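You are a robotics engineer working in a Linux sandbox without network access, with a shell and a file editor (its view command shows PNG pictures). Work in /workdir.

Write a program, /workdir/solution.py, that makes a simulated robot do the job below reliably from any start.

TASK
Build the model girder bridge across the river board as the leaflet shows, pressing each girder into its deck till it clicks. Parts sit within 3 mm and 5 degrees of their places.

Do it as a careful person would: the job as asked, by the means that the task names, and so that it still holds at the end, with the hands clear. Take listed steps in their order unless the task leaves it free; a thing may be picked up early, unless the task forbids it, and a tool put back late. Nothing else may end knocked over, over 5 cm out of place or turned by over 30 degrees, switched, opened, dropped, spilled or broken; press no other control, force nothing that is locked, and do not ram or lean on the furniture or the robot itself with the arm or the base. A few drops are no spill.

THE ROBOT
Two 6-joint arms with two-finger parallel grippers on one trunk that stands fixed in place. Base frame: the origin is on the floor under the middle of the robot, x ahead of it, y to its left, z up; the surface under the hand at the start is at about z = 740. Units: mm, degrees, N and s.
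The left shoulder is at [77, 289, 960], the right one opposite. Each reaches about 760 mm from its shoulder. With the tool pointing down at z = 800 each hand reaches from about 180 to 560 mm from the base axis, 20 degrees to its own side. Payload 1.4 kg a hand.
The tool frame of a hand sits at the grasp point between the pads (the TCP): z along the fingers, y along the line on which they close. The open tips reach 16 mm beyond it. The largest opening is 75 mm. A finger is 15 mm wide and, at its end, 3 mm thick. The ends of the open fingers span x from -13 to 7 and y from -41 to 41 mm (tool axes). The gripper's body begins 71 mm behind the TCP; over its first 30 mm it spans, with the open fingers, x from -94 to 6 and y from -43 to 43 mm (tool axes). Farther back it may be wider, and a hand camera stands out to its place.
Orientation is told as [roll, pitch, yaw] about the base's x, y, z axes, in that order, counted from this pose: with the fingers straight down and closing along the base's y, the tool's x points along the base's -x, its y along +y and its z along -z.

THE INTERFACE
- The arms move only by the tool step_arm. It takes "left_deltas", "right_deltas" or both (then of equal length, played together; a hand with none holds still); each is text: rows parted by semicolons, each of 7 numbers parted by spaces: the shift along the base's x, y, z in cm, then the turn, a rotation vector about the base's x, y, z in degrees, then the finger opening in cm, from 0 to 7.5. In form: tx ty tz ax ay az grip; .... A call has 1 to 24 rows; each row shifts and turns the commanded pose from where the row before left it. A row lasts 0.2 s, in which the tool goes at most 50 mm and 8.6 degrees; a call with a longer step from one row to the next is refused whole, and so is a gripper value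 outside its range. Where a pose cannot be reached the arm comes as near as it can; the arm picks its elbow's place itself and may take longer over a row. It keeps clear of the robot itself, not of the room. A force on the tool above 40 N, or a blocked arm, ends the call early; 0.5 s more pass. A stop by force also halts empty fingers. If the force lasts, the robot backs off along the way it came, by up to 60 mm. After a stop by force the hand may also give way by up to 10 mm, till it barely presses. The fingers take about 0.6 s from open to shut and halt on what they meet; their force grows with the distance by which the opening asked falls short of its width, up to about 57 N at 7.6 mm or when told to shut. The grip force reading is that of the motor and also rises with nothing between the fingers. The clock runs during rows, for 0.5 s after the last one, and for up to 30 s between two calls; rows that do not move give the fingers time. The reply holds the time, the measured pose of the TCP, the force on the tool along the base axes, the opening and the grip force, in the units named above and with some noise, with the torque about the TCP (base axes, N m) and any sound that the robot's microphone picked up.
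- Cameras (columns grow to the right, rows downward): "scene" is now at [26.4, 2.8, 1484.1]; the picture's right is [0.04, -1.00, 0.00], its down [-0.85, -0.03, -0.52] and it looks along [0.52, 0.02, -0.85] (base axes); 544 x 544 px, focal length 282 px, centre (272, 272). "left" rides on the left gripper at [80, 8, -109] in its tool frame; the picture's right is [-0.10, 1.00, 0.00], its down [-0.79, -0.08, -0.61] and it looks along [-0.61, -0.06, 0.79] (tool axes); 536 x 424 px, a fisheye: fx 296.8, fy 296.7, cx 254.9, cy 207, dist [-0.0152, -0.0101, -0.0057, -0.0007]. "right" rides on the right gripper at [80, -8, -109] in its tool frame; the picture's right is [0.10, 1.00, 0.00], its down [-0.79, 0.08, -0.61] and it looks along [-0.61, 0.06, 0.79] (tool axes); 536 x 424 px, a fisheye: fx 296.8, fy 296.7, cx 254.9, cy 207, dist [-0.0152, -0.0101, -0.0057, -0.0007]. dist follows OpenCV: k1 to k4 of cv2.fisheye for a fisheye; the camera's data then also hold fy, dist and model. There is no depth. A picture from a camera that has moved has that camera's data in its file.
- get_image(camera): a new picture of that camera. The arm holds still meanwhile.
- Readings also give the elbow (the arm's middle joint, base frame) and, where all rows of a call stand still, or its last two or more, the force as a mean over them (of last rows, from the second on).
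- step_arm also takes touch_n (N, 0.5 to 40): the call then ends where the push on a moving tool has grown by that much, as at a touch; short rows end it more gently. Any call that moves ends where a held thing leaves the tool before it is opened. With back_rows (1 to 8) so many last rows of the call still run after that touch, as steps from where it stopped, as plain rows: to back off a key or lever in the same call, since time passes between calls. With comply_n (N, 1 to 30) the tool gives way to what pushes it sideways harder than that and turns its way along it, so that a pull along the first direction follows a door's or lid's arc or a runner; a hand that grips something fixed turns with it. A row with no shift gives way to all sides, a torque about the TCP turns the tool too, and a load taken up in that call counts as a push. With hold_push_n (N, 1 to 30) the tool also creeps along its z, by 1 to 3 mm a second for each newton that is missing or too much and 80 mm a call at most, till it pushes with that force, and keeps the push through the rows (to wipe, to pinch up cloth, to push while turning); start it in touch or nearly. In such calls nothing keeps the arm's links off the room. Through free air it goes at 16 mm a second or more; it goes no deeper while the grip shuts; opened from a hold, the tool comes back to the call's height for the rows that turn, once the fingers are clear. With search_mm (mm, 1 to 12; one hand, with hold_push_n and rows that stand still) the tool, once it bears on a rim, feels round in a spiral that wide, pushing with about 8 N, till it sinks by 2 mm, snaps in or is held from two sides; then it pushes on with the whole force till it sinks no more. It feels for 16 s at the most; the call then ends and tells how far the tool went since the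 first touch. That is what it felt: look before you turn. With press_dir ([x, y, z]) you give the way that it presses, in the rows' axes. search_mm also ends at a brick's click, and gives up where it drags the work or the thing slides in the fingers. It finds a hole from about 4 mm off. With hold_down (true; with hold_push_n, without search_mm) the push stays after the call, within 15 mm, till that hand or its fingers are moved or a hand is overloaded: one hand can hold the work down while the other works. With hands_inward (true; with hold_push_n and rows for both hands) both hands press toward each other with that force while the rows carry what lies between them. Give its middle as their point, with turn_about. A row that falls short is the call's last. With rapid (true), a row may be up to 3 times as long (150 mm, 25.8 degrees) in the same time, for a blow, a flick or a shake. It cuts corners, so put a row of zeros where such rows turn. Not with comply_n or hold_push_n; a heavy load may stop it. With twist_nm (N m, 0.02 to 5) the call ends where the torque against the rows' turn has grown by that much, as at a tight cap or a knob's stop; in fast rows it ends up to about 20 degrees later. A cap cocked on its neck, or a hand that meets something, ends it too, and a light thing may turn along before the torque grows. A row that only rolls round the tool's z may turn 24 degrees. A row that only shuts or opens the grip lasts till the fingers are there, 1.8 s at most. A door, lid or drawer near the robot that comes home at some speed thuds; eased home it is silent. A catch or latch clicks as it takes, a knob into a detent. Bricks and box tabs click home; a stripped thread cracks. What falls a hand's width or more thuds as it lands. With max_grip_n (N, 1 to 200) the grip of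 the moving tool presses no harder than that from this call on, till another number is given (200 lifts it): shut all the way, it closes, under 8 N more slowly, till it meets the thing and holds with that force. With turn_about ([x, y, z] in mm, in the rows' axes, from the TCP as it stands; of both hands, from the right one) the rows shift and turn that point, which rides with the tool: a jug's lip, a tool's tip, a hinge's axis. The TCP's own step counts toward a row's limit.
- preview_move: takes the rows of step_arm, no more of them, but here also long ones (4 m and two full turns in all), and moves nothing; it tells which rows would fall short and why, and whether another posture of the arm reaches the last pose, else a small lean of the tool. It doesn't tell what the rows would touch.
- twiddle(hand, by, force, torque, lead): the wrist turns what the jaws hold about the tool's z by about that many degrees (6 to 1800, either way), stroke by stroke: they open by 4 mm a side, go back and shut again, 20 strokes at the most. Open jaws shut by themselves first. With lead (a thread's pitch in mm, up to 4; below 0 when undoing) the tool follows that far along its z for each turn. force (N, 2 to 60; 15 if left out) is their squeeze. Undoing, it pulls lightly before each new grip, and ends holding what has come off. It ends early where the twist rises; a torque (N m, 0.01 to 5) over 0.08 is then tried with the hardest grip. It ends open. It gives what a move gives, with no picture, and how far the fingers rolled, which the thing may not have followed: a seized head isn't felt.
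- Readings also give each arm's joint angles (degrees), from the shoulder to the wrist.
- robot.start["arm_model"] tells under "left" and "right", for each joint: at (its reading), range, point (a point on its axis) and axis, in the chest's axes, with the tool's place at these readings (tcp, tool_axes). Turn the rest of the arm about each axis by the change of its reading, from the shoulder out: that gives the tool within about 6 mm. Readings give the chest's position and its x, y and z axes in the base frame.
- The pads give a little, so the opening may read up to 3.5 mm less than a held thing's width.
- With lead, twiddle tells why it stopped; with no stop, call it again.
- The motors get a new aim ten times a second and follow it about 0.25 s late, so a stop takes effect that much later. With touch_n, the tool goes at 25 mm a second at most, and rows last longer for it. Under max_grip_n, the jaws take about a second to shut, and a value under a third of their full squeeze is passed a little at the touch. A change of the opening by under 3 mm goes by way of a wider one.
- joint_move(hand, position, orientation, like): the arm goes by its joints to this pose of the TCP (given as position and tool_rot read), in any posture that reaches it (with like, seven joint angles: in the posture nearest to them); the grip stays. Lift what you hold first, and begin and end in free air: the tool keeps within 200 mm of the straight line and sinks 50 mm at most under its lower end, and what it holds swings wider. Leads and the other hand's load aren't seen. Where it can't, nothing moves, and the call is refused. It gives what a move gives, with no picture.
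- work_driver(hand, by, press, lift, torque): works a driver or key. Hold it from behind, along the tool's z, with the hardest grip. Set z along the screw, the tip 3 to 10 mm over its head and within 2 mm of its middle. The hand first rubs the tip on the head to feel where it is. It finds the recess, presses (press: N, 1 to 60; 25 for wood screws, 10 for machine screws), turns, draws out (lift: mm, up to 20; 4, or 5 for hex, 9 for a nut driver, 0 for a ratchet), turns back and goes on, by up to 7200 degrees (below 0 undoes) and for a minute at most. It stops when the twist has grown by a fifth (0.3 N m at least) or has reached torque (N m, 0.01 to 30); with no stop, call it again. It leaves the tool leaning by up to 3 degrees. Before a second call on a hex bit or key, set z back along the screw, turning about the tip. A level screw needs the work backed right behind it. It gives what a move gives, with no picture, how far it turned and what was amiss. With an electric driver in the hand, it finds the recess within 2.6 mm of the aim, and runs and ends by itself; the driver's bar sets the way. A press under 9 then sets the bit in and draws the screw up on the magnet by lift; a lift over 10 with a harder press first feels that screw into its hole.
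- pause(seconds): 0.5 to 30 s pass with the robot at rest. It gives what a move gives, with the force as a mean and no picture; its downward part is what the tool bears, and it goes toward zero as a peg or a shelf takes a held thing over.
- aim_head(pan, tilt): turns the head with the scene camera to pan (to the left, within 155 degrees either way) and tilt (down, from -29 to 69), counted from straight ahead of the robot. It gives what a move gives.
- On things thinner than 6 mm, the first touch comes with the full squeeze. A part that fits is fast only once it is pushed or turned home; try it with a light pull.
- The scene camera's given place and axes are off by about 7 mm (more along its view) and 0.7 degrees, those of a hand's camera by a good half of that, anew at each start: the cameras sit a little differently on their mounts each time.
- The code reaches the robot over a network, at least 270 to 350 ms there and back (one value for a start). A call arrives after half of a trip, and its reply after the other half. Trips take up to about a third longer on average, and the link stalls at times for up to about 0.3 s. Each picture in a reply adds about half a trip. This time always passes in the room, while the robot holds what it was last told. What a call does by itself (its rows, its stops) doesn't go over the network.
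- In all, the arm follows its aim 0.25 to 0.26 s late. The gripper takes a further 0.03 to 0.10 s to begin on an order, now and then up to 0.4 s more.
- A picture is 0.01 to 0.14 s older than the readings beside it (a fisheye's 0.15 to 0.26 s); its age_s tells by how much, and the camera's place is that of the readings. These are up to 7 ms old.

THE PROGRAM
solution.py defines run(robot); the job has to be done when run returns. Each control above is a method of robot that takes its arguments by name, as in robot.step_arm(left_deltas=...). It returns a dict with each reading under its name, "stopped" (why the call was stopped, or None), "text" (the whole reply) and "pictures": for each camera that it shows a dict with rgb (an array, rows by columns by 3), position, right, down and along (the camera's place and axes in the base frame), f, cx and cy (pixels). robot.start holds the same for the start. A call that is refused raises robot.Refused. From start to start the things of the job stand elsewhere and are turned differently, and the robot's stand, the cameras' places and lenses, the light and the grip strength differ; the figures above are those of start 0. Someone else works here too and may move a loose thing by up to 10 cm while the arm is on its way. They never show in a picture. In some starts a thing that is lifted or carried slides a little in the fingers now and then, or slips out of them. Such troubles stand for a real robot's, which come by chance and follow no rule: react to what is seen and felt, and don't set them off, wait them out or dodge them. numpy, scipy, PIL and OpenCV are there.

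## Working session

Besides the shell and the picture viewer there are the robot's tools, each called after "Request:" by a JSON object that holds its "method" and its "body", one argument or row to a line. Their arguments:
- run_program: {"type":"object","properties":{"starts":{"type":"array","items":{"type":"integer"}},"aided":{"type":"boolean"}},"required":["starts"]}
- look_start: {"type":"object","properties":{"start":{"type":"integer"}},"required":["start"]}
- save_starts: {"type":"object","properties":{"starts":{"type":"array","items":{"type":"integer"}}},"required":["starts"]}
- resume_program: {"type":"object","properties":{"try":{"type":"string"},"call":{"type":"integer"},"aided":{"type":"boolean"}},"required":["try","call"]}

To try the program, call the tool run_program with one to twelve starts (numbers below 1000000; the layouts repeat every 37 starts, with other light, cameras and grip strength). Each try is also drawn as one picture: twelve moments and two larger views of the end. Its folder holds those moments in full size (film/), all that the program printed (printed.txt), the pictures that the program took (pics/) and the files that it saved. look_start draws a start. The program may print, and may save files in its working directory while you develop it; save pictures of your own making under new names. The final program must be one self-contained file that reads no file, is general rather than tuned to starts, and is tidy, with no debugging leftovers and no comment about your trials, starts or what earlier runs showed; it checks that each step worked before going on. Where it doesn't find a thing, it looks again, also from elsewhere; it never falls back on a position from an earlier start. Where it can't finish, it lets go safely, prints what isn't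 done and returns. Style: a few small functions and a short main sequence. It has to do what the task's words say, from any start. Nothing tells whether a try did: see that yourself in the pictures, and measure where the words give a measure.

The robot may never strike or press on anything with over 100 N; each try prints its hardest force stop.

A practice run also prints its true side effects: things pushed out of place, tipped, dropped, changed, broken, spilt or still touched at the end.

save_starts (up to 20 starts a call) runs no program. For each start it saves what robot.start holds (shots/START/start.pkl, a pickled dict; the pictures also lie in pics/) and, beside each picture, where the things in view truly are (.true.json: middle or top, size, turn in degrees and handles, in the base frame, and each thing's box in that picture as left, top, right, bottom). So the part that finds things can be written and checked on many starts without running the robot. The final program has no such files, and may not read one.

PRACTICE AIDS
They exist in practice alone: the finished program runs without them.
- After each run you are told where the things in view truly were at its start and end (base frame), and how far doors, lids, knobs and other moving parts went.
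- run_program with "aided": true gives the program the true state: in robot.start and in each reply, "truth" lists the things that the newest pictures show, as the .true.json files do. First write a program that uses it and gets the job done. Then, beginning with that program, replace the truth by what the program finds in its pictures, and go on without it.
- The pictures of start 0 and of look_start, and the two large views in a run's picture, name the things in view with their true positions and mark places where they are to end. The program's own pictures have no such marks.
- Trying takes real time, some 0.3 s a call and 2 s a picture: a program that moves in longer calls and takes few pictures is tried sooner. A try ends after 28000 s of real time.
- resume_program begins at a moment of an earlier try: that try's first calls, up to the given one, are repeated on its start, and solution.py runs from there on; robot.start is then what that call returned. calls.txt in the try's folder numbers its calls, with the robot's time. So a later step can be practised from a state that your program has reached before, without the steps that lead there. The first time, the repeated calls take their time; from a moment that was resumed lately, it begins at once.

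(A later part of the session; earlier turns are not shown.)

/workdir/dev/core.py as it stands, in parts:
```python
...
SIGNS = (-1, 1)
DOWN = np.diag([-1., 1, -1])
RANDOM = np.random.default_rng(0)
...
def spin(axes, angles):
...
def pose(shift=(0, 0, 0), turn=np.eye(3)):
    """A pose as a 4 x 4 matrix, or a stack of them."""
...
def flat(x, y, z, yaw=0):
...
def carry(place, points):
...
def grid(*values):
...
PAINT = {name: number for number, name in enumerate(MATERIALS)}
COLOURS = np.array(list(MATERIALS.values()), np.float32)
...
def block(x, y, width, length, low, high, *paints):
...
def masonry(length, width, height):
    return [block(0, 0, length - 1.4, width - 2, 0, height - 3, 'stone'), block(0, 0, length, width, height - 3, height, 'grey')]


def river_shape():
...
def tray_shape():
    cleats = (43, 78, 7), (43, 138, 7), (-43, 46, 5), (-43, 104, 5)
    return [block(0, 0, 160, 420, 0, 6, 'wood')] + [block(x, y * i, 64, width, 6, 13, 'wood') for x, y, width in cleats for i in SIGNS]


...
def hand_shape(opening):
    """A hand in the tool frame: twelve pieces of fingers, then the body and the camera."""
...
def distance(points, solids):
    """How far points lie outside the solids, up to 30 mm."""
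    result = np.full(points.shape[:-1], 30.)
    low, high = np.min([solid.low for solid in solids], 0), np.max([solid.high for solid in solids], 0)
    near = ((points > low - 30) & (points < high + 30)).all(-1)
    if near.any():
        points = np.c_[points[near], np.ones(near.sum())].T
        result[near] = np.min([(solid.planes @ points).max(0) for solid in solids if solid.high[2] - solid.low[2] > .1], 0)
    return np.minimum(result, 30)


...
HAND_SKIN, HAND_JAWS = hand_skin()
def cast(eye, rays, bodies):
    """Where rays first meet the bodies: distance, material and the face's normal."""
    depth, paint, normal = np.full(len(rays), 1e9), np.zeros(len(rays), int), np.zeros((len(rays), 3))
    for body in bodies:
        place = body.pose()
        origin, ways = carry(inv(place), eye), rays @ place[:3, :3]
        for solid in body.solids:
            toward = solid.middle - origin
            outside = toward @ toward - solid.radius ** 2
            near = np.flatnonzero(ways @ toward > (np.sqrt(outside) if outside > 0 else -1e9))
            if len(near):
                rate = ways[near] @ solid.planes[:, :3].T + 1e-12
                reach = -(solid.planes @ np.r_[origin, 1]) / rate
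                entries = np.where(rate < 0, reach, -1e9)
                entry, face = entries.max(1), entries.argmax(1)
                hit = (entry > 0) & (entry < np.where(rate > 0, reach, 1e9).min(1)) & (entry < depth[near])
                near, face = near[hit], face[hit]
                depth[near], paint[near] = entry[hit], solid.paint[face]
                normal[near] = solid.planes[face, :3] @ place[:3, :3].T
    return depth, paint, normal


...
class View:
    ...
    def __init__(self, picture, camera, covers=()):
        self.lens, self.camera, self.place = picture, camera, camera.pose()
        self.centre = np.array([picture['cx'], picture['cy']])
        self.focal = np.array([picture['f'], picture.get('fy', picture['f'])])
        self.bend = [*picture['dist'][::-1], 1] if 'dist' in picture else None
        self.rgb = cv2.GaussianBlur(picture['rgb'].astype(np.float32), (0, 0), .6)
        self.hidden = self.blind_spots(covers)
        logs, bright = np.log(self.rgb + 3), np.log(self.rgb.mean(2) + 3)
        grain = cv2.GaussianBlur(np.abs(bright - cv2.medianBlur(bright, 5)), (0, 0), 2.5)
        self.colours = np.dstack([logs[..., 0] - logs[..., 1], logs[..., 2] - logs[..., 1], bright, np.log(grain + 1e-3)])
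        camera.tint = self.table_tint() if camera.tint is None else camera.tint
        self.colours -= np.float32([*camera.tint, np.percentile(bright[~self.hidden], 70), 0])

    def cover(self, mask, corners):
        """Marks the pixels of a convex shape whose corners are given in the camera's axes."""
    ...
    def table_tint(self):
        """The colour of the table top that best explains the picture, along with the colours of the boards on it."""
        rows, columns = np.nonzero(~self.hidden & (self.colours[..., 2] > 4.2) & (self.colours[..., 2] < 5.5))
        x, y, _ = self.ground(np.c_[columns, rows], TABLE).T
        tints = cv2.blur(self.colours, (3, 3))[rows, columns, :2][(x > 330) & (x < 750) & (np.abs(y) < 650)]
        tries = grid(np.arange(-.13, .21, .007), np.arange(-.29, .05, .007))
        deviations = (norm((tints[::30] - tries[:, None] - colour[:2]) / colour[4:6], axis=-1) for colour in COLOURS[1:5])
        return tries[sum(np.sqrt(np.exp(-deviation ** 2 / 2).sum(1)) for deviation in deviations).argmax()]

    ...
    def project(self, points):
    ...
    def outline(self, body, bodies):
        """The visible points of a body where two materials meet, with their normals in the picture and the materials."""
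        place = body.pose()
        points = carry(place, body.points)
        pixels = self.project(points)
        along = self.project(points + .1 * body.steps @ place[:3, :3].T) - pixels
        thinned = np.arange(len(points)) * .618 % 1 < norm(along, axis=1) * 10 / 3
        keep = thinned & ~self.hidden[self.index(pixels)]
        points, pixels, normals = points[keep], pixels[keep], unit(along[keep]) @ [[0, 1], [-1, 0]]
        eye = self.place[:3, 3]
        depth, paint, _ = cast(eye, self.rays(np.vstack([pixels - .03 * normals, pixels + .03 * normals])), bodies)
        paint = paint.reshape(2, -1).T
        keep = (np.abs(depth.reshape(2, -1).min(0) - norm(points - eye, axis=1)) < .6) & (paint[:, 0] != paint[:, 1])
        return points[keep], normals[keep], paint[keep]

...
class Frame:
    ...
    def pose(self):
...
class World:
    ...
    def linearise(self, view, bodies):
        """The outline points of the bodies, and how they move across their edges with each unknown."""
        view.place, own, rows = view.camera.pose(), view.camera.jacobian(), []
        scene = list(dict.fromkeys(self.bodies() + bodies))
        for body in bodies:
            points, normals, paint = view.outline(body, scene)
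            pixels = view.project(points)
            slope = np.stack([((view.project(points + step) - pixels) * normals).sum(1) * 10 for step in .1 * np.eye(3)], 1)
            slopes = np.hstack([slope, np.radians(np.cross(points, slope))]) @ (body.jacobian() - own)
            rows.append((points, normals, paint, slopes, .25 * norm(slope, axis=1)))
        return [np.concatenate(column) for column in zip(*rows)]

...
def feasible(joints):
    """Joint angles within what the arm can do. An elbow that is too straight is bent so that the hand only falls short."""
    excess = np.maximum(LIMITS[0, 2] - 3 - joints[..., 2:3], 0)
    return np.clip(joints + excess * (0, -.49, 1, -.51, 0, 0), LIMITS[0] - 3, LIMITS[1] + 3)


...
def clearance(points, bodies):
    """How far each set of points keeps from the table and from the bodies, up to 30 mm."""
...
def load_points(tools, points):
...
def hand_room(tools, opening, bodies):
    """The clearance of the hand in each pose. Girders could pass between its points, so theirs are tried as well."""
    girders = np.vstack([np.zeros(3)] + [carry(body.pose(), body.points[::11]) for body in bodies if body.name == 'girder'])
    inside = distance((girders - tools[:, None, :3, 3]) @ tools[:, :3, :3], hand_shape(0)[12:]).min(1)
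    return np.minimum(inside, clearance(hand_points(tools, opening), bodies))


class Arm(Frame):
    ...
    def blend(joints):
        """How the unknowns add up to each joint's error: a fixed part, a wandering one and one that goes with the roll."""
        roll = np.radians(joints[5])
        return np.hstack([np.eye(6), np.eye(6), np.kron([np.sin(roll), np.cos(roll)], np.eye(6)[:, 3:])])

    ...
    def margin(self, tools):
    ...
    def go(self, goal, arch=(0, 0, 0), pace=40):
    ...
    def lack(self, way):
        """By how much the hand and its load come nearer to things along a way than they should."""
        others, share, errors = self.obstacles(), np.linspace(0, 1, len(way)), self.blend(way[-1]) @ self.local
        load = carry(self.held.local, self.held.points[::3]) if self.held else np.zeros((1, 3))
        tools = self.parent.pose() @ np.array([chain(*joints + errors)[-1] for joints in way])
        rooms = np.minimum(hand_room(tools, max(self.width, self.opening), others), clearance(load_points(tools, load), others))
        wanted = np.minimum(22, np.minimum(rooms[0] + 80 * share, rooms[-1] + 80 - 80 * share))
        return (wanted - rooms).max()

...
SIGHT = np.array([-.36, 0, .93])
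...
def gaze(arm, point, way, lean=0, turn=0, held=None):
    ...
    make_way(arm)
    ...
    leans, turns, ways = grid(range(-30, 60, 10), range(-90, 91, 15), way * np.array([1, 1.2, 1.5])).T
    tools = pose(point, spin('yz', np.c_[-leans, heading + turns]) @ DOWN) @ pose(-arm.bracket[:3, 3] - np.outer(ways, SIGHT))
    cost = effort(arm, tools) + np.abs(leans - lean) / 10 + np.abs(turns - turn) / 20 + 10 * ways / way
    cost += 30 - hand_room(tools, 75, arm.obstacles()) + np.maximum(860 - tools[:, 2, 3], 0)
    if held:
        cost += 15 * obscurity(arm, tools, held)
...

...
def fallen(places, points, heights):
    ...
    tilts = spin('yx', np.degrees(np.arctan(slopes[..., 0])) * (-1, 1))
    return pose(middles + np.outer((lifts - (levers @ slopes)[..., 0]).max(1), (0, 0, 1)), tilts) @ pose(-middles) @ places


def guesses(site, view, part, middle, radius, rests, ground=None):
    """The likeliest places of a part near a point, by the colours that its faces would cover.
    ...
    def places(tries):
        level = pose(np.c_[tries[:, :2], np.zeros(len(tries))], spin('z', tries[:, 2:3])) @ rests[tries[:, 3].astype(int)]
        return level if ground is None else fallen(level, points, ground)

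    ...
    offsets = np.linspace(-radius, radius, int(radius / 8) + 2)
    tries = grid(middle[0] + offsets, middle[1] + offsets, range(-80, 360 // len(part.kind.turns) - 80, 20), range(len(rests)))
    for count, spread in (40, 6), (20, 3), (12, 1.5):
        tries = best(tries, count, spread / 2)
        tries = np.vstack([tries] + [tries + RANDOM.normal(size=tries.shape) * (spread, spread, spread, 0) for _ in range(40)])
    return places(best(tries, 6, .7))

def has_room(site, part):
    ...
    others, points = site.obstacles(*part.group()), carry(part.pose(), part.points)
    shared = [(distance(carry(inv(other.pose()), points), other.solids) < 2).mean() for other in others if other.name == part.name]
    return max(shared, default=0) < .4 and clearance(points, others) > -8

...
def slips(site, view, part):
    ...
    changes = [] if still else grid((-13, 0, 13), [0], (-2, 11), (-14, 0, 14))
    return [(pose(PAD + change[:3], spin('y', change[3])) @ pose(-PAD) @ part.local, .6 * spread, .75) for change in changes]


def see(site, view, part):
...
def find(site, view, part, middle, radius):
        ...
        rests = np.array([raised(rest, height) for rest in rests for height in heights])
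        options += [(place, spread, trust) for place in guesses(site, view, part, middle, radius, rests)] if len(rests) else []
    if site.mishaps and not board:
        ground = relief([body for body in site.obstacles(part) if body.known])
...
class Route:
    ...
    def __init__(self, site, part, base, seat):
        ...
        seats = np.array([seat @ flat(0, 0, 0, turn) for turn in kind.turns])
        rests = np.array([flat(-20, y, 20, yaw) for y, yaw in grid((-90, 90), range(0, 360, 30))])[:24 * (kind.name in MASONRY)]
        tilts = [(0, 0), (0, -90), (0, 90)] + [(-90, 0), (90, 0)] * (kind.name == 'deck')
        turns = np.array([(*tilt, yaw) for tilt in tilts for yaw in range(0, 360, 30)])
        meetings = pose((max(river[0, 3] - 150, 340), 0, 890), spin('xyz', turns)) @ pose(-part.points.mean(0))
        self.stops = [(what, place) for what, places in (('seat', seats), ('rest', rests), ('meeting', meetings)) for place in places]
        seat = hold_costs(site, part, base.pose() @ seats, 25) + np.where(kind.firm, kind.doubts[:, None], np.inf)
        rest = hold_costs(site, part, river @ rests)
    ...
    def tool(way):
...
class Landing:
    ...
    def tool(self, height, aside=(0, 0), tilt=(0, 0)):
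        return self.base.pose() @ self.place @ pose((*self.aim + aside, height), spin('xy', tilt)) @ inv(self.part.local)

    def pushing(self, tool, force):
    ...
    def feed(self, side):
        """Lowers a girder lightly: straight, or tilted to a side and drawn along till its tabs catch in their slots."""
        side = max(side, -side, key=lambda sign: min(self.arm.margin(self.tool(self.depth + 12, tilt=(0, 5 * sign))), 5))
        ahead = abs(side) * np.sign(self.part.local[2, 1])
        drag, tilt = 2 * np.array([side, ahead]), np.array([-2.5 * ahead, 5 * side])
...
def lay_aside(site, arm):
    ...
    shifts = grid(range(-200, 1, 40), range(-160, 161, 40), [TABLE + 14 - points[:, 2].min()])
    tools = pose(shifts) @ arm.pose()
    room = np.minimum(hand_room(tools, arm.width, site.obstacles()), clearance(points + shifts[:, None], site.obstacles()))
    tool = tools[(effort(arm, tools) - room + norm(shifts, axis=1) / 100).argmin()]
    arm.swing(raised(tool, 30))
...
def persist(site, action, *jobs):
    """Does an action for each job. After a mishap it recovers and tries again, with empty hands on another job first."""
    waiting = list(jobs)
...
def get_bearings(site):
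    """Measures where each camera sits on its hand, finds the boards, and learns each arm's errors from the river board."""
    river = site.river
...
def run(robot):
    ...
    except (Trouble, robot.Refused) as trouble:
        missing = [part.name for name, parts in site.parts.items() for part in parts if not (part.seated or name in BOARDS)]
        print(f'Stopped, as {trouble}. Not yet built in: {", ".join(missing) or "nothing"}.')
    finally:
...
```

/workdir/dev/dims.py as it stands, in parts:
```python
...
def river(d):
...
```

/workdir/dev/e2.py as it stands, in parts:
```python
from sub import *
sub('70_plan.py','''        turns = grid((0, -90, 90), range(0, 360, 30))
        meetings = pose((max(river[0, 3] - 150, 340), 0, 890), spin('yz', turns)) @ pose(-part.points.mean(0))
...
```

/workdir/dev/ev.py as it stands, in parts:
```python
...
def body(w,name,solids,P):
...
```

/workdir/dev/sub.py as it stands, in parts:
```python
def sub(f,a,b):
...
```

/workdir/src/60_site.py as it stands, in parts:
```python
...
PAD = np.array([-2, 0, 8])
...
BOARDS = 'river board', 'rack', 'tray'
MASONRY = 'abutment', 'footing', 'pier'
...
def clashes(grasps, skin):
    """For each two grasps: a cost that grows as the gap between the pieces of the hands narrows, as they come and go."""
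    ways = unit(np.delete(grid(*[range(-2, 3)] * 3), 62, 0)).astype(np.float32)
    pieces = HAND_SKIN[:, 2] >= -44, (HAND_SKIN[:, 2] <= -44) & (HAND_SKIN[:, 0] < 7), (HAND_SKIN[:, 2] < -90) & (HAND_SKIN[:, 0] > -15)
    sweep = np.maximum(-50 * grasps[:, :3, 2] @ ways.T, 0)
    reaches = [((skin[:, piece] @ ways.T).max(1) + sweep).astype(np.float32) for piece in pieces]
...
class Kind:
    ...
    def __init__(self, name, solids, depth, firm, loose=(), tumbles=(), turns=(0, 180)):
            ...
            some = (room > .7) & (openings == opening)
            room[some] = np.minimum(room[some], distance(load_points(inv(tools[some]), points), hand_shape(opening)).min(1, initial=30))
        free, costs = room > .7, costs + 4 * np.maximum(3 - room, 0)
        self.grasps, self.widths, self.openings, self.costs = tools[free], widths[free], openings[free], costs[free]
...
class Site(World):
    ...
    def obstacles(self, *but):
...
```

```bash
cd /workdir/dev && cat > e3.py <<'EOF'
from sub import *
sub('20_shapes.py','''    return [block(0, 0, length - 1.4, width - 2, 0, height - 3, 'stone'), block(0, 0, length, width, height - 3, height, 'grey')]
''','''    return [block(0, 0, length - 1.4, width - 2, 0, height - 3, 'stone'),
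            block(0, 0, length, width, height - 3, height, 'grey')]
''')
sub('20_shapes.py','''    return [block(0, 0, 160, 420, 0, 6, 'wood')] + [block(x, y * i, 64, width, 6, 13, 'wood') for x, y, width in cleats for i in SIGNS]
''','''    return ([block(0, 0, 160, 420, 0, 6, 'wood')]
            + [block(x, y * i, 64, width, 6, 13, 'wood') for x, y, width in cleats for i in SIGNS])
''')
sub('20_shapes.py','''        result[near] = np.min([(solid.planes @ points).max(0) for solid in solids if solid.high[2] - solid.low[2] > .1], 0)
''','''        thick = [solid for solid in solids if solid.high[2] - solid.low[2] > .1]
        result[near] = np.min([(solid.planes @ points).max(0) for solid in thick], 0)
''')
sub('30_pictures.py','''        self.colours = np.dstack([logs[..., 0] - logs[..., 1], logs[..., 2] - logs[..., 1], bright, np.log(grain + 1e-3)])
''','''        self.colours = np.dstack([logs[..., ::2] - logs[..., 1:2], bright, np.log(grain + 1e-3)])
''')
sub('30_pictures.py','''        deviations = (norm((tints[::30] - tries[:, None] - colour[:2]) / colour[4:6], axis=-1) for colour in COLOURS[1:5])
''','''        offsets = tints[::30] - tries[:, None]
        deviations = (norm((offsets - colour[:2]) / colour[4:6], axis=-1) for colour in COLOURS[1:5])
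''')
sub('30_pictures.py','''            for solid in body.solids:
                self.cover(blanks[int(PAINT['red'] in solid.paint)], carry(inv(self.place) @ body.pose(), solid.corners))
''','''            seen = inv(self.place) @ body.pose()
            for solid in body.solids:
                self.cover(blanks[int(PAINT['red'] in solid.paint)], carry(seen, solid.corners))
''')
sub('30_pictures.py','''The visible points of a body where two materials meet, with their normals in the picture and the materials.''','''The visible points of a body where two materials meet, their normals in the picture and the materials.''')
sub('40_filter.py','''            slope = np.stack([((view.project(points + step) - pixels) * normals).sum(1) * 10 for step in .1 * np.eye(3)], 1)
''','''            moved = [view.project(points + step) - pixels for step in .1 * np.eye(3)]
            slope = 10 * (moved * normals).sum(-1).T
''')
sub('50_arms.py','''Joint angles within what the arm can do. An elbow that is too straight is bent so that the hand only falls short.''','''Joint angles within what the arm can do. Too straight an elbow is bent so that the hand only falls short.''')
sub('50_arms.py','''    """The clearance of the hand in each pose. Girders could pass between its points, so theirs are tried as well."""
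    girders = np.vstack([np.zeros(3)] + [carry(body.pose(), body.points[::11]) for body in bodies if body.name == 'girder'])
    inside = distance((girders - tools[:, None, :3, 3]) @ tools[:, :3, :3], hand_shape(0)[12:]).min(1)
''','''    """The clearance of the hand in each pose. Girders could pass between its points, so theirs are tried as well."""
    girders = [carry(body.pose(), body.points[::11]) for body in bodies if body.name == 'girder']
    points = np.vstack([np.zeros(3), *girders])
    inside = distance((points - tools[:, None, :3, 3]) @ tools[:, :3, :3], hand_shape(0)[12:]).min(1)
''')
sub('50_arms.py','''How the unknowns add up to each joint's error: a fixed part, a wandering one and one that goes with the roll.''','''How the unknowns add up to each joint's error: one part is fixed, one wanders and one goes with the roll.''')
sub('50_arms.py','''        rooms = np.minimum(hand_room(tools, max(self.width, self.opening), others), clearance(load_points(tools, load), others))
''','''        rooms = hand_room(tools, max(self.width, self.opening), others)
        rooms = np.minimum(rooms, clearance(load_points(tools, load), others))
''')
sub('60_site.py','''For each two grasps: a cost that grows as the gap between the pieces of the hands narrows, as they come and go.''','''For each two grasps: a cost that grows as the gap between the hands narrows, as they come and go.''')
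sub('60_site.py','''    pieces = HAND_SKIN[:, 2] >= -44, (HAND_SKIN[:, 2] <= -44) & (HAND_SKIN[:, 0] < 7), (HAND_SKIN[:, 2] < -90) & (HAND_SKIN[:, 0] > -15)
''','''    x, _, z = HAND_SKIN.T
    pieces = z >= -44, (z <= -44) & (x < 7), (z < -90) & (x > -15)
''')
sub('60_site.py','''            room[some] = np.minimum(room[some], distance(load_points(inv(tools[some]), points), hand_shape(opening)).min(1, initial=30))
''','''            inside = distance(load_points(inv(tools[some]), points), hand_shape(opening))
            room[some] = np.minimum(room[some], inside.min(1, initial=30))
''')
sub('65_seeing.py','''    tools = pose(point, spin('yz', np.c_[-leans, heading + turns]) @ DOWN) @ pose(-arm.bracket[:3, 3] - np.outer(ways, SIGHT))
''','''    aims = pose(point, spin('yz', np.c_[-leans, heading + turns]) @ DOWN)
    tools = aims @ pose(-arm.bracket[:3, 3] - np.outer(ways, SIGHT))
''')
sub('65_seeing.py','''    return pose(middles + np.outer((lifts - (levers @ slopes)[..., 0]).max(1), (0, 0, 1)), tilts) @ pose(-middles) @ places
''','''    rises = (lifts - (levers @ slopes)[..., 0]).max(1)
    return pose(middles + np.outer(rises, (0, 0, 1)), tilts) @ pose(-middles) @ places
''')
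sub('65_seeing.py','''        level = pose(np.c_[tries[:, :2], np.zeros(len(tries))], spin('z', tries[:, 2:3])) @ rests[tries[:, 3].astype(int)]
''','''        level = pose(tries[:, :3] * (1, 1, 0), spin('z', tries[:, 2:3])) @ rests[tries[:, 3].astype(int)]
''')
sub('65_seeing.py','''    tries = grid(middle[0] + offsets, middle[1] + offsets, range(-80, 360 // len(part.kind.turns) - 80, 20), range(len(rests)))
''','''    yaws = range(-80, 360 // len(part.kind.turns) - 80, 20)
    tries = grid(middle[0] + offsets, middle[1] + offsets, yaws, range(len(rests)))
''')
sub('65_seeing.py','''        tries = np.vstack([tries] + [tries + RANDOM.normal(size=tries.shape) * (spread, spread, spread, 0) for _ in range(40)])
''','''        tries = np.vstack([tries, *tries + RANDOM.normal(size=(40, *tries.shape)) * (spread, spread, spread, 0)])
''')
sub('65_seeing.py','''    shared = [(distance(carry(inv(other.pose()), points), other.solids) < 2).mean() for other in others if other.name == part.name]
''','''    twins = [other for other in others if other.name == part.name]
    shared = [(distance(carry(inv(twin.pose()), points), twin.solids) < 2).mean() for twin in twins]
''')
sub('65_seeing.py','''    return [(pose(PAD + change[:3], spin('y', change[3])) @ pose(-PAD) @ part.local, .6 * spread, .75) for change in changes]
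''','''    return [(pose(PAD + change[:3], spin('y', change[3])) @ pose(-PAD) @ part.local, .6 * spread, .75)
            for change in changes]
''')
sub('65_seeing.py','''        options += [(place, spread, trust) for place in guesses(site, view, part, middle, radius, rests)] if len(rests) else []
''','''        if len(rests):
            options += [(place, spread, trust) for place in guesses(site, view, part, middle, radius, rests)]
''')
sub('70_plan.py','''        rests = np.array([flat(-20, y, 20, yaw) for y, yaw in grid((-90, 90), range(0, 360, 30))])[:24 * (kind.name in MASONRY)]
''','''        rests = np.array([flat(-20, y, 20, yaw) for y, yaw in grid((-90, 90), range(0, 360, 30))])
        rests = rests if kind.name in MASONRY else rests[:0]
''')
sub('70_plan.py','''        self.stops = [(what, place) for what, places in (('seat', seats), ('rest', rests), ('meeting', meetings)) for place in places]
''','''        stops = ('seat', seats), ('rest', rests), ('meeting', meetings)
        self.stops = [(what, place) for what, places in stops for place in places]
''')
sub('80_skills.py','''        return self.base.pose() @ self.place @ pose((*self.aim + aside, height), spin('xy', tilt)) @ inv(self.part.local)
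''','''        offset = pose((*self.aim + aside, height), spin('xy', tilt))
        return self.base.pose() @ self.place @ offset @ inv(self.part.local)
''')
sub('80_skills.py','''        side = max(side, -side, key=lambda sign: min(self.arm.margin(self.tool(self.depth + 12, tilt=(0, 5 * sign))), 5))
''','''        def ease(sign):
            return min(self.arm.margin(self.tool(self.depth + 12, tilt=(0, 5 * sign))), 5)

        side = max(side, -side, key=ease)
''')
sub('87_mishaps.py','''    tools = pose(shifts) @ arm.pose()
    room = np.minimum(hand_room(tools, arm.width, site.obstacles()), clearance(points + shifts[:, None], site.obstacles()))
''','''    tools, others = pose(shifts) @ arm.pose(), site.obstacles()
    room = np.minimum(hand_room(tools, arm.width, others), clearance(points + shifts[:, None], others))
''')
sub('87_mishaps.py','''Does an action for each job. After a mishap it recovers and tries again, with empty hands on another job first.''','''Does an action for each job. After a mishap it recovers and tries again, with empty hands another job first.''')
sub('90_job.py','''Measures where each camera sits on its hand, finds the boards, and learns each arm's errors from the river board.''','''Measures where each camera sits on its hand, finds the boards and learns each arm's errors from the river.''')
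sub('90_job.py','''        missing = [part.name for name, parts in site.parts.items() for part in parts if not (part.seated or name in BOARDS)]
''','''        missing = [name for name, parts in site.parts.items() for part in parts if not (part.seated or name in BOARDS)]
''')
EOF
python e3.py && cd .. && awk 'length>120{print FILENAME":"FNR": "length}' src/*.py; ./build.sh dev dev/drop.py; python -m pyflakes dev/core.py 2>&1 | head; cd dev; (OMP_NUM_THREADS=1 python evd.py drops1.txt 2>&1 | tail -15 | cut -c1-160) & (OMP_NUM_THREADS=1 SEED=1 DROP=.5 KINDS=deck python dry.py 8 9 | sed 's/\(!! the deck cannot be reached. \)\{2,\}/!!UNREACH /' | cut -c1-330); wait
```

```text
python3.13: No module named pyflakes
29 6 deck 382 NO best -7/0.00 t2
29 6 deck 385 hidden
29 6 deck 388 NO best -6/0.42 t2
29 6 deck 391 NO best -4/0.41 t2
29 6 deck 394 NO best 9/0.48 t2
29 6 deck 397 NO best 6/0.46 t2
27 8 pier 269 not there
27 8 pier 272 not there
27 8 pier 277 not there
27 17 deck 457 hidden
27 17 deck 460 ok best 180/0.70 t2 err [-4.  5.  0.] tilt 10/10
27 17 deck 463 ok best 190/0.70 t2 err [-4.  5.  0.] tilt 10/10
27 17 abutment 257 ok best 26/0.60 t5 err [-4.  8.  1.] tilt 89/89
27 17 abutment 260 ok best 24/0.59 t5 err [-4.  7. -2.] tilt 88/89
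27 17 abutment 263 ok best 43/0.64 t5 err [-5.  7. -1.] tilt 89/89
8 x597 riv L12 drag-61 drag+17 abu L12 abu L0 foo L5 pie L1 dec R8 
   DROP deck [ 413. -130.  751.] up [0. 0. 1.] yaw-24 !! slip. dec L2 dec R24 
   DROP deck [585. -31. 809.] up [-0.   0.3 -1. ] yaw-20 !! slip. dec R111 dec L58 (h) dec R20 (h) dec L4 (h) gir R12 gir R19 gir L4 (h) rac R2 drag-56 drag+17 gir R2 gir R16 gir L1 (h) bra L23 bra L11 riv L13 drag+16 | rows 2691 cpu 37
9 x647 riv R16 drag-108 drag+17 abu L11 abu R0 abu L24 abu L2 foo L16 pie R3 dec R2 
   DROP deck [ 537. -153.  828.] up [ 0.   0.1 -1. ] yaw160 !! slip. dec L7 dec R44 
   DROP deck [466. -91. 762.] up [-0.2  0.1 -1. ] yaw168 !! slip. dec L32 dec R5 (h) gir R21 gir L6 (h13) gir R7 rac R2 drag-94 drag+17 gir R5 rac R1 drag-28 gir R3 bra R9 bra R12 rac R2 drag+77 riv R13 drag+63 tra R8 drag+23 | rows 3013 cpu 37
```

```bash
cd /workdir && cp -r src dev/src_031 && tail -3 solution.py
```

```text
    if site.mishaps>6 or D.troubles>20 or D.calls>1800: raise Abort('too many troubles')
    _recover(site)
    print('   TRUTH',[(t['centre'],t['yaw'],t['tilt']) for t in D.truth if t['name']==NAMES[site.part.name]])
```

Request:
{"method": "run_program", "body": {
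  "starts": [69,70,50,43],
  "aided": true
}}

```text
start 69: the program ran to its end; ended at 1603 s after 849 calls; force stops 0; side effects: none; picture: runs/031_start69/film.png
truly, at the start (base frame, mm): river board middle [600.0, -66.0, 755.0], turned -87.0 degrees; stone abutment middle [664.0, 323.0, 773.0], turned -115.0 degrees; stone abutment middle [534.0, 303.0, 779.0], turned 175.0 degrees; pointed pier footing middle [475.0, 270.0, 760.0], turned 0.0 degrees; stone pier middle [682.0, 224.0, 762.0], turned 13.0 degrees; top bracing middle [342.0, -145.0, 757.0], turned -90.0 degrees; top bracing middle [342.0, 5.0, 757.0], turned -90.0 degrees; bridge deck middle [428.0, -178.0, 760.0], turned -90.0 degrees; bridge deck middle [358.0, 177.0, 753.0], turned 58.0 degrees; lattice girder middle [431.0, -469.0, 787.0], turned -93.0 degrees; lattice girder middle [481.0, -471.0, 787.0], turned -93.0 degrees; lattice girder middle [531.0, -473.0, 787.0], turned -93.0 degrees; lattice girder middle [580.0, -476.0, 787.0], turned -93.0 degrees; deck board middle [385.0, -70.0, 746.0], turned -90.0 degrees; masonry board middle [495.0, 270.0, 743.0], turned -90.0 degrees; girder board middle [506.0, -472.0, 750.0], turned -93.0 degrees
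truly, at the end (base frame, mm): river board middle [571.0, -66.0, 755.0], turned -88.0 degrees; stone abutment middle [578.0, -248.0, 793.0], turned -87.0 degrees; stone abutment middle [563.0, 115.0, 793.0], turned 92.0 degrees; pointed pier footing middle [571.0, -66.0, 774.0], turned 93.0 degrees; stone pier middle [570.0, -67.0, 802.0], turned -87.0 degrees; top bracing middle [573.0, -158.0, 896.0], turned -87.0 degrees; top bracing middle [566.0, 24.0, 896.0], turned -88.0 degrees; bridge deck middle [566.0, 25.0, 823.0], turned 92.0 degrees; bridge deck middle [574.0, -158.0, 823.0], turned 92.0 degrees; lattice girder middle [590.0, 26.0, 859.0], turned 92.0 degrees; lattice girder middle [597.0, -157.0, 859.0], turned 93.0 degrees; lattice girder middle [543.0, 24.0, 859.0], turned 92.0 degrees; lattice girder middle [550.0, -159.0, 859.0], turned 93.0 degrees; girder board middle [483.0, -477.0, 750.0], turned -92.0 degrees; masonry board middle [495.0, 270.0, 743.0], turned -90.0 degrees; deck board middle [354.0, -66.0, 746.0], turned -88.0 degrees
troubles 5 seated 12
calls 849 t 1602.5 cpu 380

start 70: the program ran to its end; ended at 1605 s after 791 calls; force stops 0; side effects: none; picture: runs/031_start70/film.png
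truly, at the start (base frame, mm): river board middle [564.0, -19.0, 755.0], turned -91.0 degrees; stone abutment middle [616.0, 360.0, 779.0], turned 127.0 degrees; stone abutment middle [572.0, 455.0, 777.0], turned -44.0 degrees; pointed pier footing middle [355.0, 307.0, 759.0], turned 98.0 degrees; stone pier middle [365.0, 401.0, 766.0], turned 124.0 degrees; top bracing middle [342.0, -95.0, 757.0], turned -90.0 degrees; top bracing middle [342.0, 55.0, 757.0], turned -90.0 degrees; bridge deck middle [326.0, -260.0, 752.0], turned 70.0 degrees; bridge deck middle [428.0, 88.0, 760.0], turned -90.0 degrees; lattice girder middle [453.0, -412.0, 787.0], turned -82.0 degrees; lattice girder middle [503.0, -405.0, 787.0], turned -82.0 degrees; lattice girder middle [552.0, -399.0, 787.0], turned -82.0 degrees; lattice girder middle [602.0, -392.0, 787.0], turned -82.0 degrees; deck board middle [385.0, -20.0, 746.0], turned -90.0 degrees; girder board middle [528.0, -402.0, 750.0], turned -82.0 degrees; masonry board middle [504.0, 353.0, 743.0], turned -96.0 degrees
truly, at the end (base frame, mm): river board middle [533.0, -17.0, 755.0], turned -91.0 degrees; stone abutment middle [536.0, 166.0, 793.0], turned 89.0 degrees; stone abutment middle [531.0, -198.0, 793.0], turned -91.0 degrees; pointed pier footing middle [533.0, -17.0, 774.0], turned 89.0 degrees; stone pier middle [534.0, -16.0, 802.0], turned 88.0 degrees; top bracing middle [533.0, -109.0, 896.0], turned -91.0 degrees; top bracing middle [535.0, 76.0, 896.0], turned -90.0 degrees; bridge deck middle [533.0, -108.0, 823.0], turned -91.0 degrees; bridge deck middle [536.0, 75.0, 823.0], turned -91.0 degrees; lattice girder middle [559.0, 75.0, 859.0], turned 89.0 degrees; lattice girder middle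 [556.0, -109.0, 859.0], turned 89.0 degrees; lattice girder middle [512.0, 75.0, 859.0], turned 90.0 degrees; lattice girder middle [509.0, -108.0, 859.0], turned 89.0 degrees; girder board middle [488.0, -407.0, 750.0], turned -83.0 degrees; masonry board middle [504.0, 353.0, 743.0], turned -96.0 degrees
troubles 5 seated 12
calls 791 t 1604.7 cpu 359

start 50: the program ran to its end; ended at 1996 s after 919 calls; force stops 0; side effects: none; picture: runs/031_start50/film.png
truly, at the start (base frame, mm): river board middle [501.0, -14.0, 755.0], turned -90.0 degrees; stone abutment middle [293.0, 438.0, 773.0], turned 68.0 degrees; stone abutment middle [476.0, 437.0, 776.0], turned 5.0 degrees; pointed pier footing middle [463.0, 283.0, 760.0], turned -115.0 degrees; stone pier middle [589.0, 339.0, 762.0], turned 139.0 degrees; top bracing middle [242.0, -95.0, 757.0], turned -90.0 degrees; top bracing middle [242.0, 55.0, 757.0], turned -90.0 degrees; bridge deck middle [328.0, -128.0, 760.0], turned -90.0 degrees; bridge deck middle [267.0, 263.0, 753.0], turned -118.0 degrees; lattice girder middle [348.0, -391.0, 787.0], turned -87.0 degrees; lattice girder middle [398.0, -388.0, 787.0], turned -87.0 degrees; lattice girder middle [448.0, -386.0, 787.0], turned -87.0 degrees; lattice girder middle [498.0, -383.0, 787.0], turned -87.0 degrees; masonry board middle [395.0, 320.0, 743.0], turned -90.0 degrees; deck board middle [285.0, -20.0, 746.0], turned -90.0 degrees; girder board middle [423.0, -387.0, 750.0], turned -87.0 degrees
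truly, at the end (base frame, mm): river board middle [501.0, -13.0, 755.0], turned -90.0 degrees; stone abutment middle [501.0, 168.0, 793.0], turned 90.0 degrees; stone abutment middle [501.0, -196.0, 793.0], turned -90.0 degrees; pointed pier footing middle [501.0, -14.0, 774.0], turned -90.0 degrees; stone pier middle [501.0, -14.0, 802.0], turned 90.0 degrees; top bracing middle [502.0, 78.0, 896.0], turned -90.0 degrees; top bracing middle [502.0, -111.0, 853.0], turned -90.0 degrees; bridge deck middle [502.0, -106.0, 823.0], turned -90.0 degrees; bridge deck middle [502.0, 78.0, 823.0], turned 90.0 degrees; lattice girder middle [478.0, -106.0, 859.0], turned 90.0 degrees; lattice girder middle [525.0, 78.0, 859.0], turned 90.0 degrees; lattice girder middle [525.0, -106.0, 859.0], turned 90.0 degrees; lattice girder middle [478.0, 78.0, 859.0], turned 90.0 degrees; masonry board middle [395.0, 320.0, 743.0], turned -90.0 degrees; girder board middle [423.0, -387.0, 750.0], turned -87.0 degrees; deck board middle [285.0, -20.0, 746.0], turned -90.0 degrees
troubles 7 seated 11
ENDED Abort('not found')
calls 919 t 1995.2 cpu 517

start 43: the program ran to its end; ended at 1297 s after 627 calls; force stops 0; side effects: none; picture: runs/031_start43/film.png
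truly, at the start (base frame, mm): river board middle [570.0, 80.0, 755.0], turned -90.0 degrees; stone abutment middle [507.0, 456.0, 779.0], turned 88.0 degrees; stone abutment middle [676.0, 568.0, 773.0], turned -76.0 degrees; pointed pier footing middle [359.0, 538.0, 754.0], turned -99.0 degrees; stone pier middle [385.0, 376.0, 768.0], turned 175.0 degrees; top bracing middle [342.0, 5.0, 757.0], turned -90.0 degrees; top bracing middle [342.0, 155.0, 757.0], turned -90.0 degrees; bridge deck middle [428.0, -28.0, 760.0], turned -90.0 degrees; bridge deck middle [428.0, 188.0, 760.0], turned -90.0 degrees; lattice girder middle [453.0, -330.0, 787.0], turned -71.0 degrees; lattice girder middle [501.0, -314.0, 787.0], turned -71.0 degrees; lattice girder middle [548.0, -298.0, 787.0], turned -71.0 degrees; lattice girder middle [596.0, -282.0, 787.0], turned -71.0 degrees; deck board middle [385.0, 80.0, 746.0], turned -90.0 degrees; girder board middle [524.0, -306.0, 750.0], turned -71.0 degrees; masonry board middle [495.0, 414.0, 743.0], turned -93.0 degrees
truly, at the end (base frame, mm): river board middle [538.0, 77.0, 755.0], turned -89.0 degrees; stone abutment middle [534.0, 259.0, 793.0], turned 91.0 degrees; stone abutment middle [542.0, -105.0, 793.0], turned -89.0 degrees; pointed pier footing middle [538.0, 77.0, 774.0], turned -89.0 degrees; stone pier middle [538.0, 77.0, 802.0], turned 91.0 degrees; top bracing middle [318.0, 5.0, 757.0], turned -90.0 degrees; top bracing middle [318.0, 156.0, 757.0], turned -91.0 degrees; bridge deck middle [540.0, -14.0, 823.0], turned -89.0 degrees; bridge deck middle [536.0, 170.0, 823.0], turned 91.0 degrees; lattice girder middle [483.0, -24.0, 762.0], turned 80.0 degrees; lattice girder middle [560.0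, 170.0, 859.0], turned 91.0 degrees; lattice girder middle [564.0, -14.0, 859.0], turned 92.0 degrees; lattice girder middle [513.0, 169.0, 859.0], turned 92.0 degrees; deck board middle [357.0, 81.0, 746.0], turned -90.0 degrees; girder board middle [487.0, -306.0, 750.0], turned -72.0 degrees; masonry board middle [495.0, 414.0, 743.0], turned -93.0 degrees
troubles 11 seated 9
ENDED Abort('too many troubles')
calls 627 t 1296.5 cpu 315
```

```bash
cd /workdir && for s in 69 70 50 43; do echo "--- $s"; grep -n 'STOP\|FORCED\|Trying\|LOST\|Stopped\|TRUTH' runs/031_start$s/log.txt | cut -c1-150 | tail -32; done
```

```text
--- 69
173:   FORCED 223 abutment at [533.1 175.5 862.3] row 9 19 w 0.0
174:Trying again: forced drop.
175:   TRUTH [([527.0, -251.0, 793.0], -88.0, 0), ([533.0, 202.0, 779.0], 140.0, 0)]
182:   TRUTH [([527.0, -251.0, 793.0], -88.0, 0), ([533.0, 202.0, 779.0], 140.0, 0)]
297:   FORCED 373 deck at [518 -170.9 874] row 20 26 w 0.0
298:Trying again: forced drop.
299:   TRUTH [([464.0, -140.0, 767.0], 142.0, 0), ([345.0, 179.0, 753.0], 49.0, 0)]
306:   TRUTH [([464.0, -140.0, 767.0], 142.0, 0), ([345.0, 179.0, 753.0], 49.0, 0)]
392:   FORCED 484 girder at [425.9 -180.8 865.5] row 20 41 w 0.0
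393:Trying again: forced drop.
394:   TRUTH [([422.0, -195.0, 759.0], 177.0, 89), ([481.0, -471.0, 787.0], -93.0, 0), ([531.0, -473.0, 787.0], -93.0, 0), ([580.0, -476.0, 787.0], -9
401:   TRUTH [([422.0, -195.0, 759.0], 177.0, 89), ([481.0, -471.0, 787.0], -93.0, 0), ([531.0, -473.0, 787.0], -93.0, 0), ([580.0, -476.0, 787.0], -9
445:Trying again: the right hand bears on something.
446:   TRUTH [([422.0, -195.0, 759.0], 177.0, 89), ([548.0, -161.0, 859.0], 92.0, 0), ([530.0, -473.0, 787.0], -93.0, 0), ([580.0, -476.0, 787.0], -93
453:   TRUTH [([422.0, -193.0, 759.0], 175.0, 89), ([548.0, -161.0, 859.0], 92.0, 0), ([530.0, -473.0, 787.0], -93.0, 0), ([580.0, -476.0, 787.0], -93
588:   FORCED 699 bracing at [521.7 12.3 925.5] row 11 13 w 0.0
589:Trying again: forced drop.
590:   TRUTH [([316.0, -143.0, 757.0], -88.0, 0), ([515.0, 19.0, 903.0], -88.0, 0)]
597:   TRUTH [([316.0, -143.0, 757.0], -88.0, 0), ([515.0, 19.0, 903.0], -88.0, 0)]
--- 70
28:Trying again: the right hand bears on something.
29:   TRUTH [([564.0, -19.0, 755.0], -91.0, 0)]
33:   TRUTH [([564.0, -19.0, 755.0], -91.0, 0)]
215:   FORCED 269 footing at [532.5 -29.5 805.6] row 16 18 w 0.0
216:Trying again: forced drop.
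217:   TRUTH [([536.0, 21.0, 774.0], 89.0, 0)]
226:   TRUTH [([536.0, 21.0, 774.0], 89.0, 0)]
292:   FORCED 365 deck at [439.2 42.2 852.9] row 1 11 w 0.1
293:Trying again: forced drop.
294:   TRUTH [([312.0, -262.0, 752.0], 78.0, 3), ([412.0, 77.0, 760.0], -90.0, 0)]
302:   TRUTH [([312.0, -262.0, 752.0], 78.0, 3), ([412.0, 77.0, 760.0], -90.0, 0)]
495:   FORCED 577 girder at [454.9 12.3 930.2] row 20 30 w 0.1
496:Trying again: forced drop.
497:   TRUTH [([559.0, 75.0, 859.0], 89.0, 0), ([555.0, -109.0, 859.0], 89.0, 0), ([448.0, -39.0, 769.0], 74.0, 61), ([562.0, -397.0, 787.0], -83.0, 0
501:   TRUTH [([559.0, 75.0, 859.0], 89.0, 0), ([555.0, -109.0, 859.0], 89.0, 0), ([448.0, -39.0, 769.0], 74.0, 61), ([562.0, -397.0, 787.0], -83.0, 0
605:   FORCED 682 bracing at [460.2 48.3 940.8] row 6 12 w 0.0
606:Trying again: forced drop.
607:   TRUTH [([322.0, -94.0, 757.0], -90.0, 0), ([426.0, 34.0, 754.0], -91.0, 7)]
612:   TRUTH [([322.0, -94.0, 757.0], -90.0, 0), ([426.0, 34.0, 754.0], -91.0, 7)]
--- 50
95:   FORCED 111 abutment at [526.4 293.9 862.2] row 5 16 w 0.0
96:Trying again: forced drop.
97:   TRUTH [([293.0, 438.0, 773.0], 68.0, 0), ([505.0, 354.0, 779.0], -12.0, 0)]
104:   TRUTH [([293.0, 438.0, 773.0], 68.0, 0), ([505.0, 354.0, 779.0], -12.0, 0)]
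277:   FORCED 311 deck at [509.2 74.7 860.9] row 20 23 w 0.1
278:Trying again: forced drop.
279:   TRUTH [([501.0, -106.0, 823.0], -90.0, 0), ([498.0, 90.0, 829.0], 93.0, 3)]
286:   TRUTH [([501.0, -106.0, 823.0], -90.0, 0), ([498.0, 90.0, 829.0], 93.0, 3)]
408:   FORCED 431 girder at [377.1 -240.7 862.4] row 20 44 w 0.3
409:Trying again: forced drop.
410:   TRUTH [([409.0, -256.0, 756.0], 167.0, 75), ([525.0, 77.0, 859.0], 90.0, 0), ([448.0, -386.0, 787.0], -87.0, 0), ([498.0, -383.0, 787.0], -87.0
417:   TRUTH [([409.0, -256.0, 756.0], 167.0, 75), ([525.0, 77.0, 859.0], 90.0, 0), ([448.0, -386.0, 787.0], -87.0, 0), ([498.0, -383.0, 787.0], -87.0
659:   FORCED 653 bracing at [445.4 -19.4 938.3] row 7 15 w 0.1
660:Trying again: forced drop.
661:   TRUTH [([502.0, 78.0, 896.0], -90.0, 0), ([395.0, 25.0, 744.0], -90.0, 0)]
666:   TRUTH [([502.0, 78.0, 896.0], -90.0, 0), ([395.0, 25.0, 744.0], -90.0, 0)]
681:Trying again: the right hand bears on something.
682:   TRUTH [([502.0, 78.0, 896.0], -90.0, 0), ([395.0, 25.0, 744.0], -90.0, 0)]
690:   TRUTH [([502.0, 78.0, 896.0], -90.0, 0), ([395.0, 25.0, 744.0], -90.0, 0)]
724:Trying again: the bracing is not where it was.
725:   TRUTH [([502.0, 78.0, 896.0], -90.0, 0), ([502.0, -111.0, 853.0], -90.0, 129)]
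730:   TRUTH [([502.0, 78.0, 896.0], -90.0, 0), ([502.0, -111.0, 853.0], -90.0, 129)]
811:   LOST ['bracing']
812:Trying again: no bracing was found.
813:   TRUTH [([502.0, 78.0, 896.0], -90.0, 0), ([502.0, -111.0, 853.0], -90.0, 129)]
818:   TRUTH [([502.0, 78.0, 896.0], -90.0, 0), ([502.0, -111.0, 853.0], -90.0, 129)]
902:   LOST ['bracing']
--- 43
173:   FORCED 219 footing at [547.6 123 840.6] row 17 23 w 0.0
174:Trying again: forced drop.
175:   TRUTH [([549.0, 165.0, 774.0], -91.0, 0)]
182:   TRUTH [([549.0, 165.0, 774.0], -91.0, 0)]
213:Trying again: the pier is not where it was.
214:   TRUTH [([447.0, 399.0, 768.0], 179.0, 0)]
221:   TRUTH [([447.0, 399.0, 768.0], 179.0, 0)]
289:   FORCED 347 deck at [507.4 178.9 887.4] row 3 8 w 0.2
290:Trying again: forced drop.
291:   TRUTH [([541.0, -14.0, 823.0], -89.0, 0), ([465.0, 183.0, 767.0], -91.0, 0)]
302:   TRUTH [([541.0, -14.0, 823.0], -89.0, 0), ([465.0, 183.0, 767.0], -91.0, 0)]
394:   FORCED 472 girder at [562.2 -12.5 913.7] row 20 26 w 0.0
395:Trying again: forced drop.
396:   TRUTH [([483.0, -24.0, 762.0], 80.0, 90), ([560.0, 170.0, 859.0], 91.0, 0), ([548.0, -298.0, 787.0], -71.0, 0), ([596.0, -282.0, 787.0], -71.0,
401:   TRUTH [([483.0, -24.0, 762.0], 80.0, 90), ([560.0, 170.0, 859.0], 91.0, 0), ([548.0, -298.0, 787.0], -71.0, 0), ([596.0, -282.0, 787.0], -71.0,
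507:Trying again: the girder cannot be reached.
508:   TRUTH [([483.0, -24.0, 762.0], 80.0, 90), ([560.0, 170.0, 859.0], 91.0, 0), ([564.0, -14.0, 859.0], 92.0, 0), ([513.0, 169.0, 859.0], 92.0, 0)]
509:Trying again: the left wrist cannot turn so far.
510:   TRUTH [([483.0, -24.0, 762.0], 80.0, 90), ([560.0, 170.0, 859.0], 91.0, 0), ([564.0, -14.0, 859.0], 92.0, 0), ([513.0, 169.0, 859.0], 92.0, 0)]
511:Trying again: the left wrist cannot turn so far.
512:   TRUTH [([483.0, -24.0, 762.0], 80.0, 90), ([560.0, 170.0, 859.0], 91.0, 0), ([564.0, -14.0, 859.0], 92.0, 0), ([513.0, 169.0, 859.0], 92.0, 0)]
513:Trying again: the left wrist cannot turn so far.
514:   TRUTH [([483.0, -24.0, 762.0], 80.0, 90), ([560.0, 170.0, 859.0], 91.0, 0), ([564.0, -14.0, 859.0], 92.0, 0), ([513.0, 169.0, 859.0], 92.0, 0)]
515:Trying again: the left wrist cannot turn so far.
516:   TRUTH [([483.0, -24.0, 762.0], 80.0, 90), ([560.0, 170.0, 859.0], 91.0, 0), ([564.0, -14.0, 859.0], 92.0, 0), ([513.0, 169.0, 859.0], 92.0, 0)]
524:   TRUTH [([483.0, -24.0, 762.0], 80.0, 90), ([560.0, 170.0, 859.0], 91.0, 0), ([564.0, -14.0, 859.0], 92.0, 0), ([513.0, 169.0, 859.0], 92.0, 0)]
526:Trying again: the girder cannot be reached.
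527:   TRUTH [([483.0, -24.0, 762.0], 80.0, 90), ([560.0, 170.0, 859.0], 91.0, 0), ([564.0, -14.0, 859.0], 92.0, 0), ([513.0, 169.0, 859.0], 92.0, 0)]
534:   TRUTH [([483.0, -24.0, 762.0], 80.0, 90), ([560.0, 170.0, 859.0], 91.0, 0), ([564.0, -14.0, 859.0], 92.0, 0), ([513.0, 169.0, 859.0], 92.0, 0)]
536:Trying again: the girder cannot be reached.
537:   TRUTH [([483.0, -24.0, 762.0], 80.0, 90), ([560.0, 170.0, 859.0], 91.0, 0), ([564.0, -14.0, 859.0], 92.0, 0), ([513.0, 169.0, 859.0], 92.0, 0)]
```

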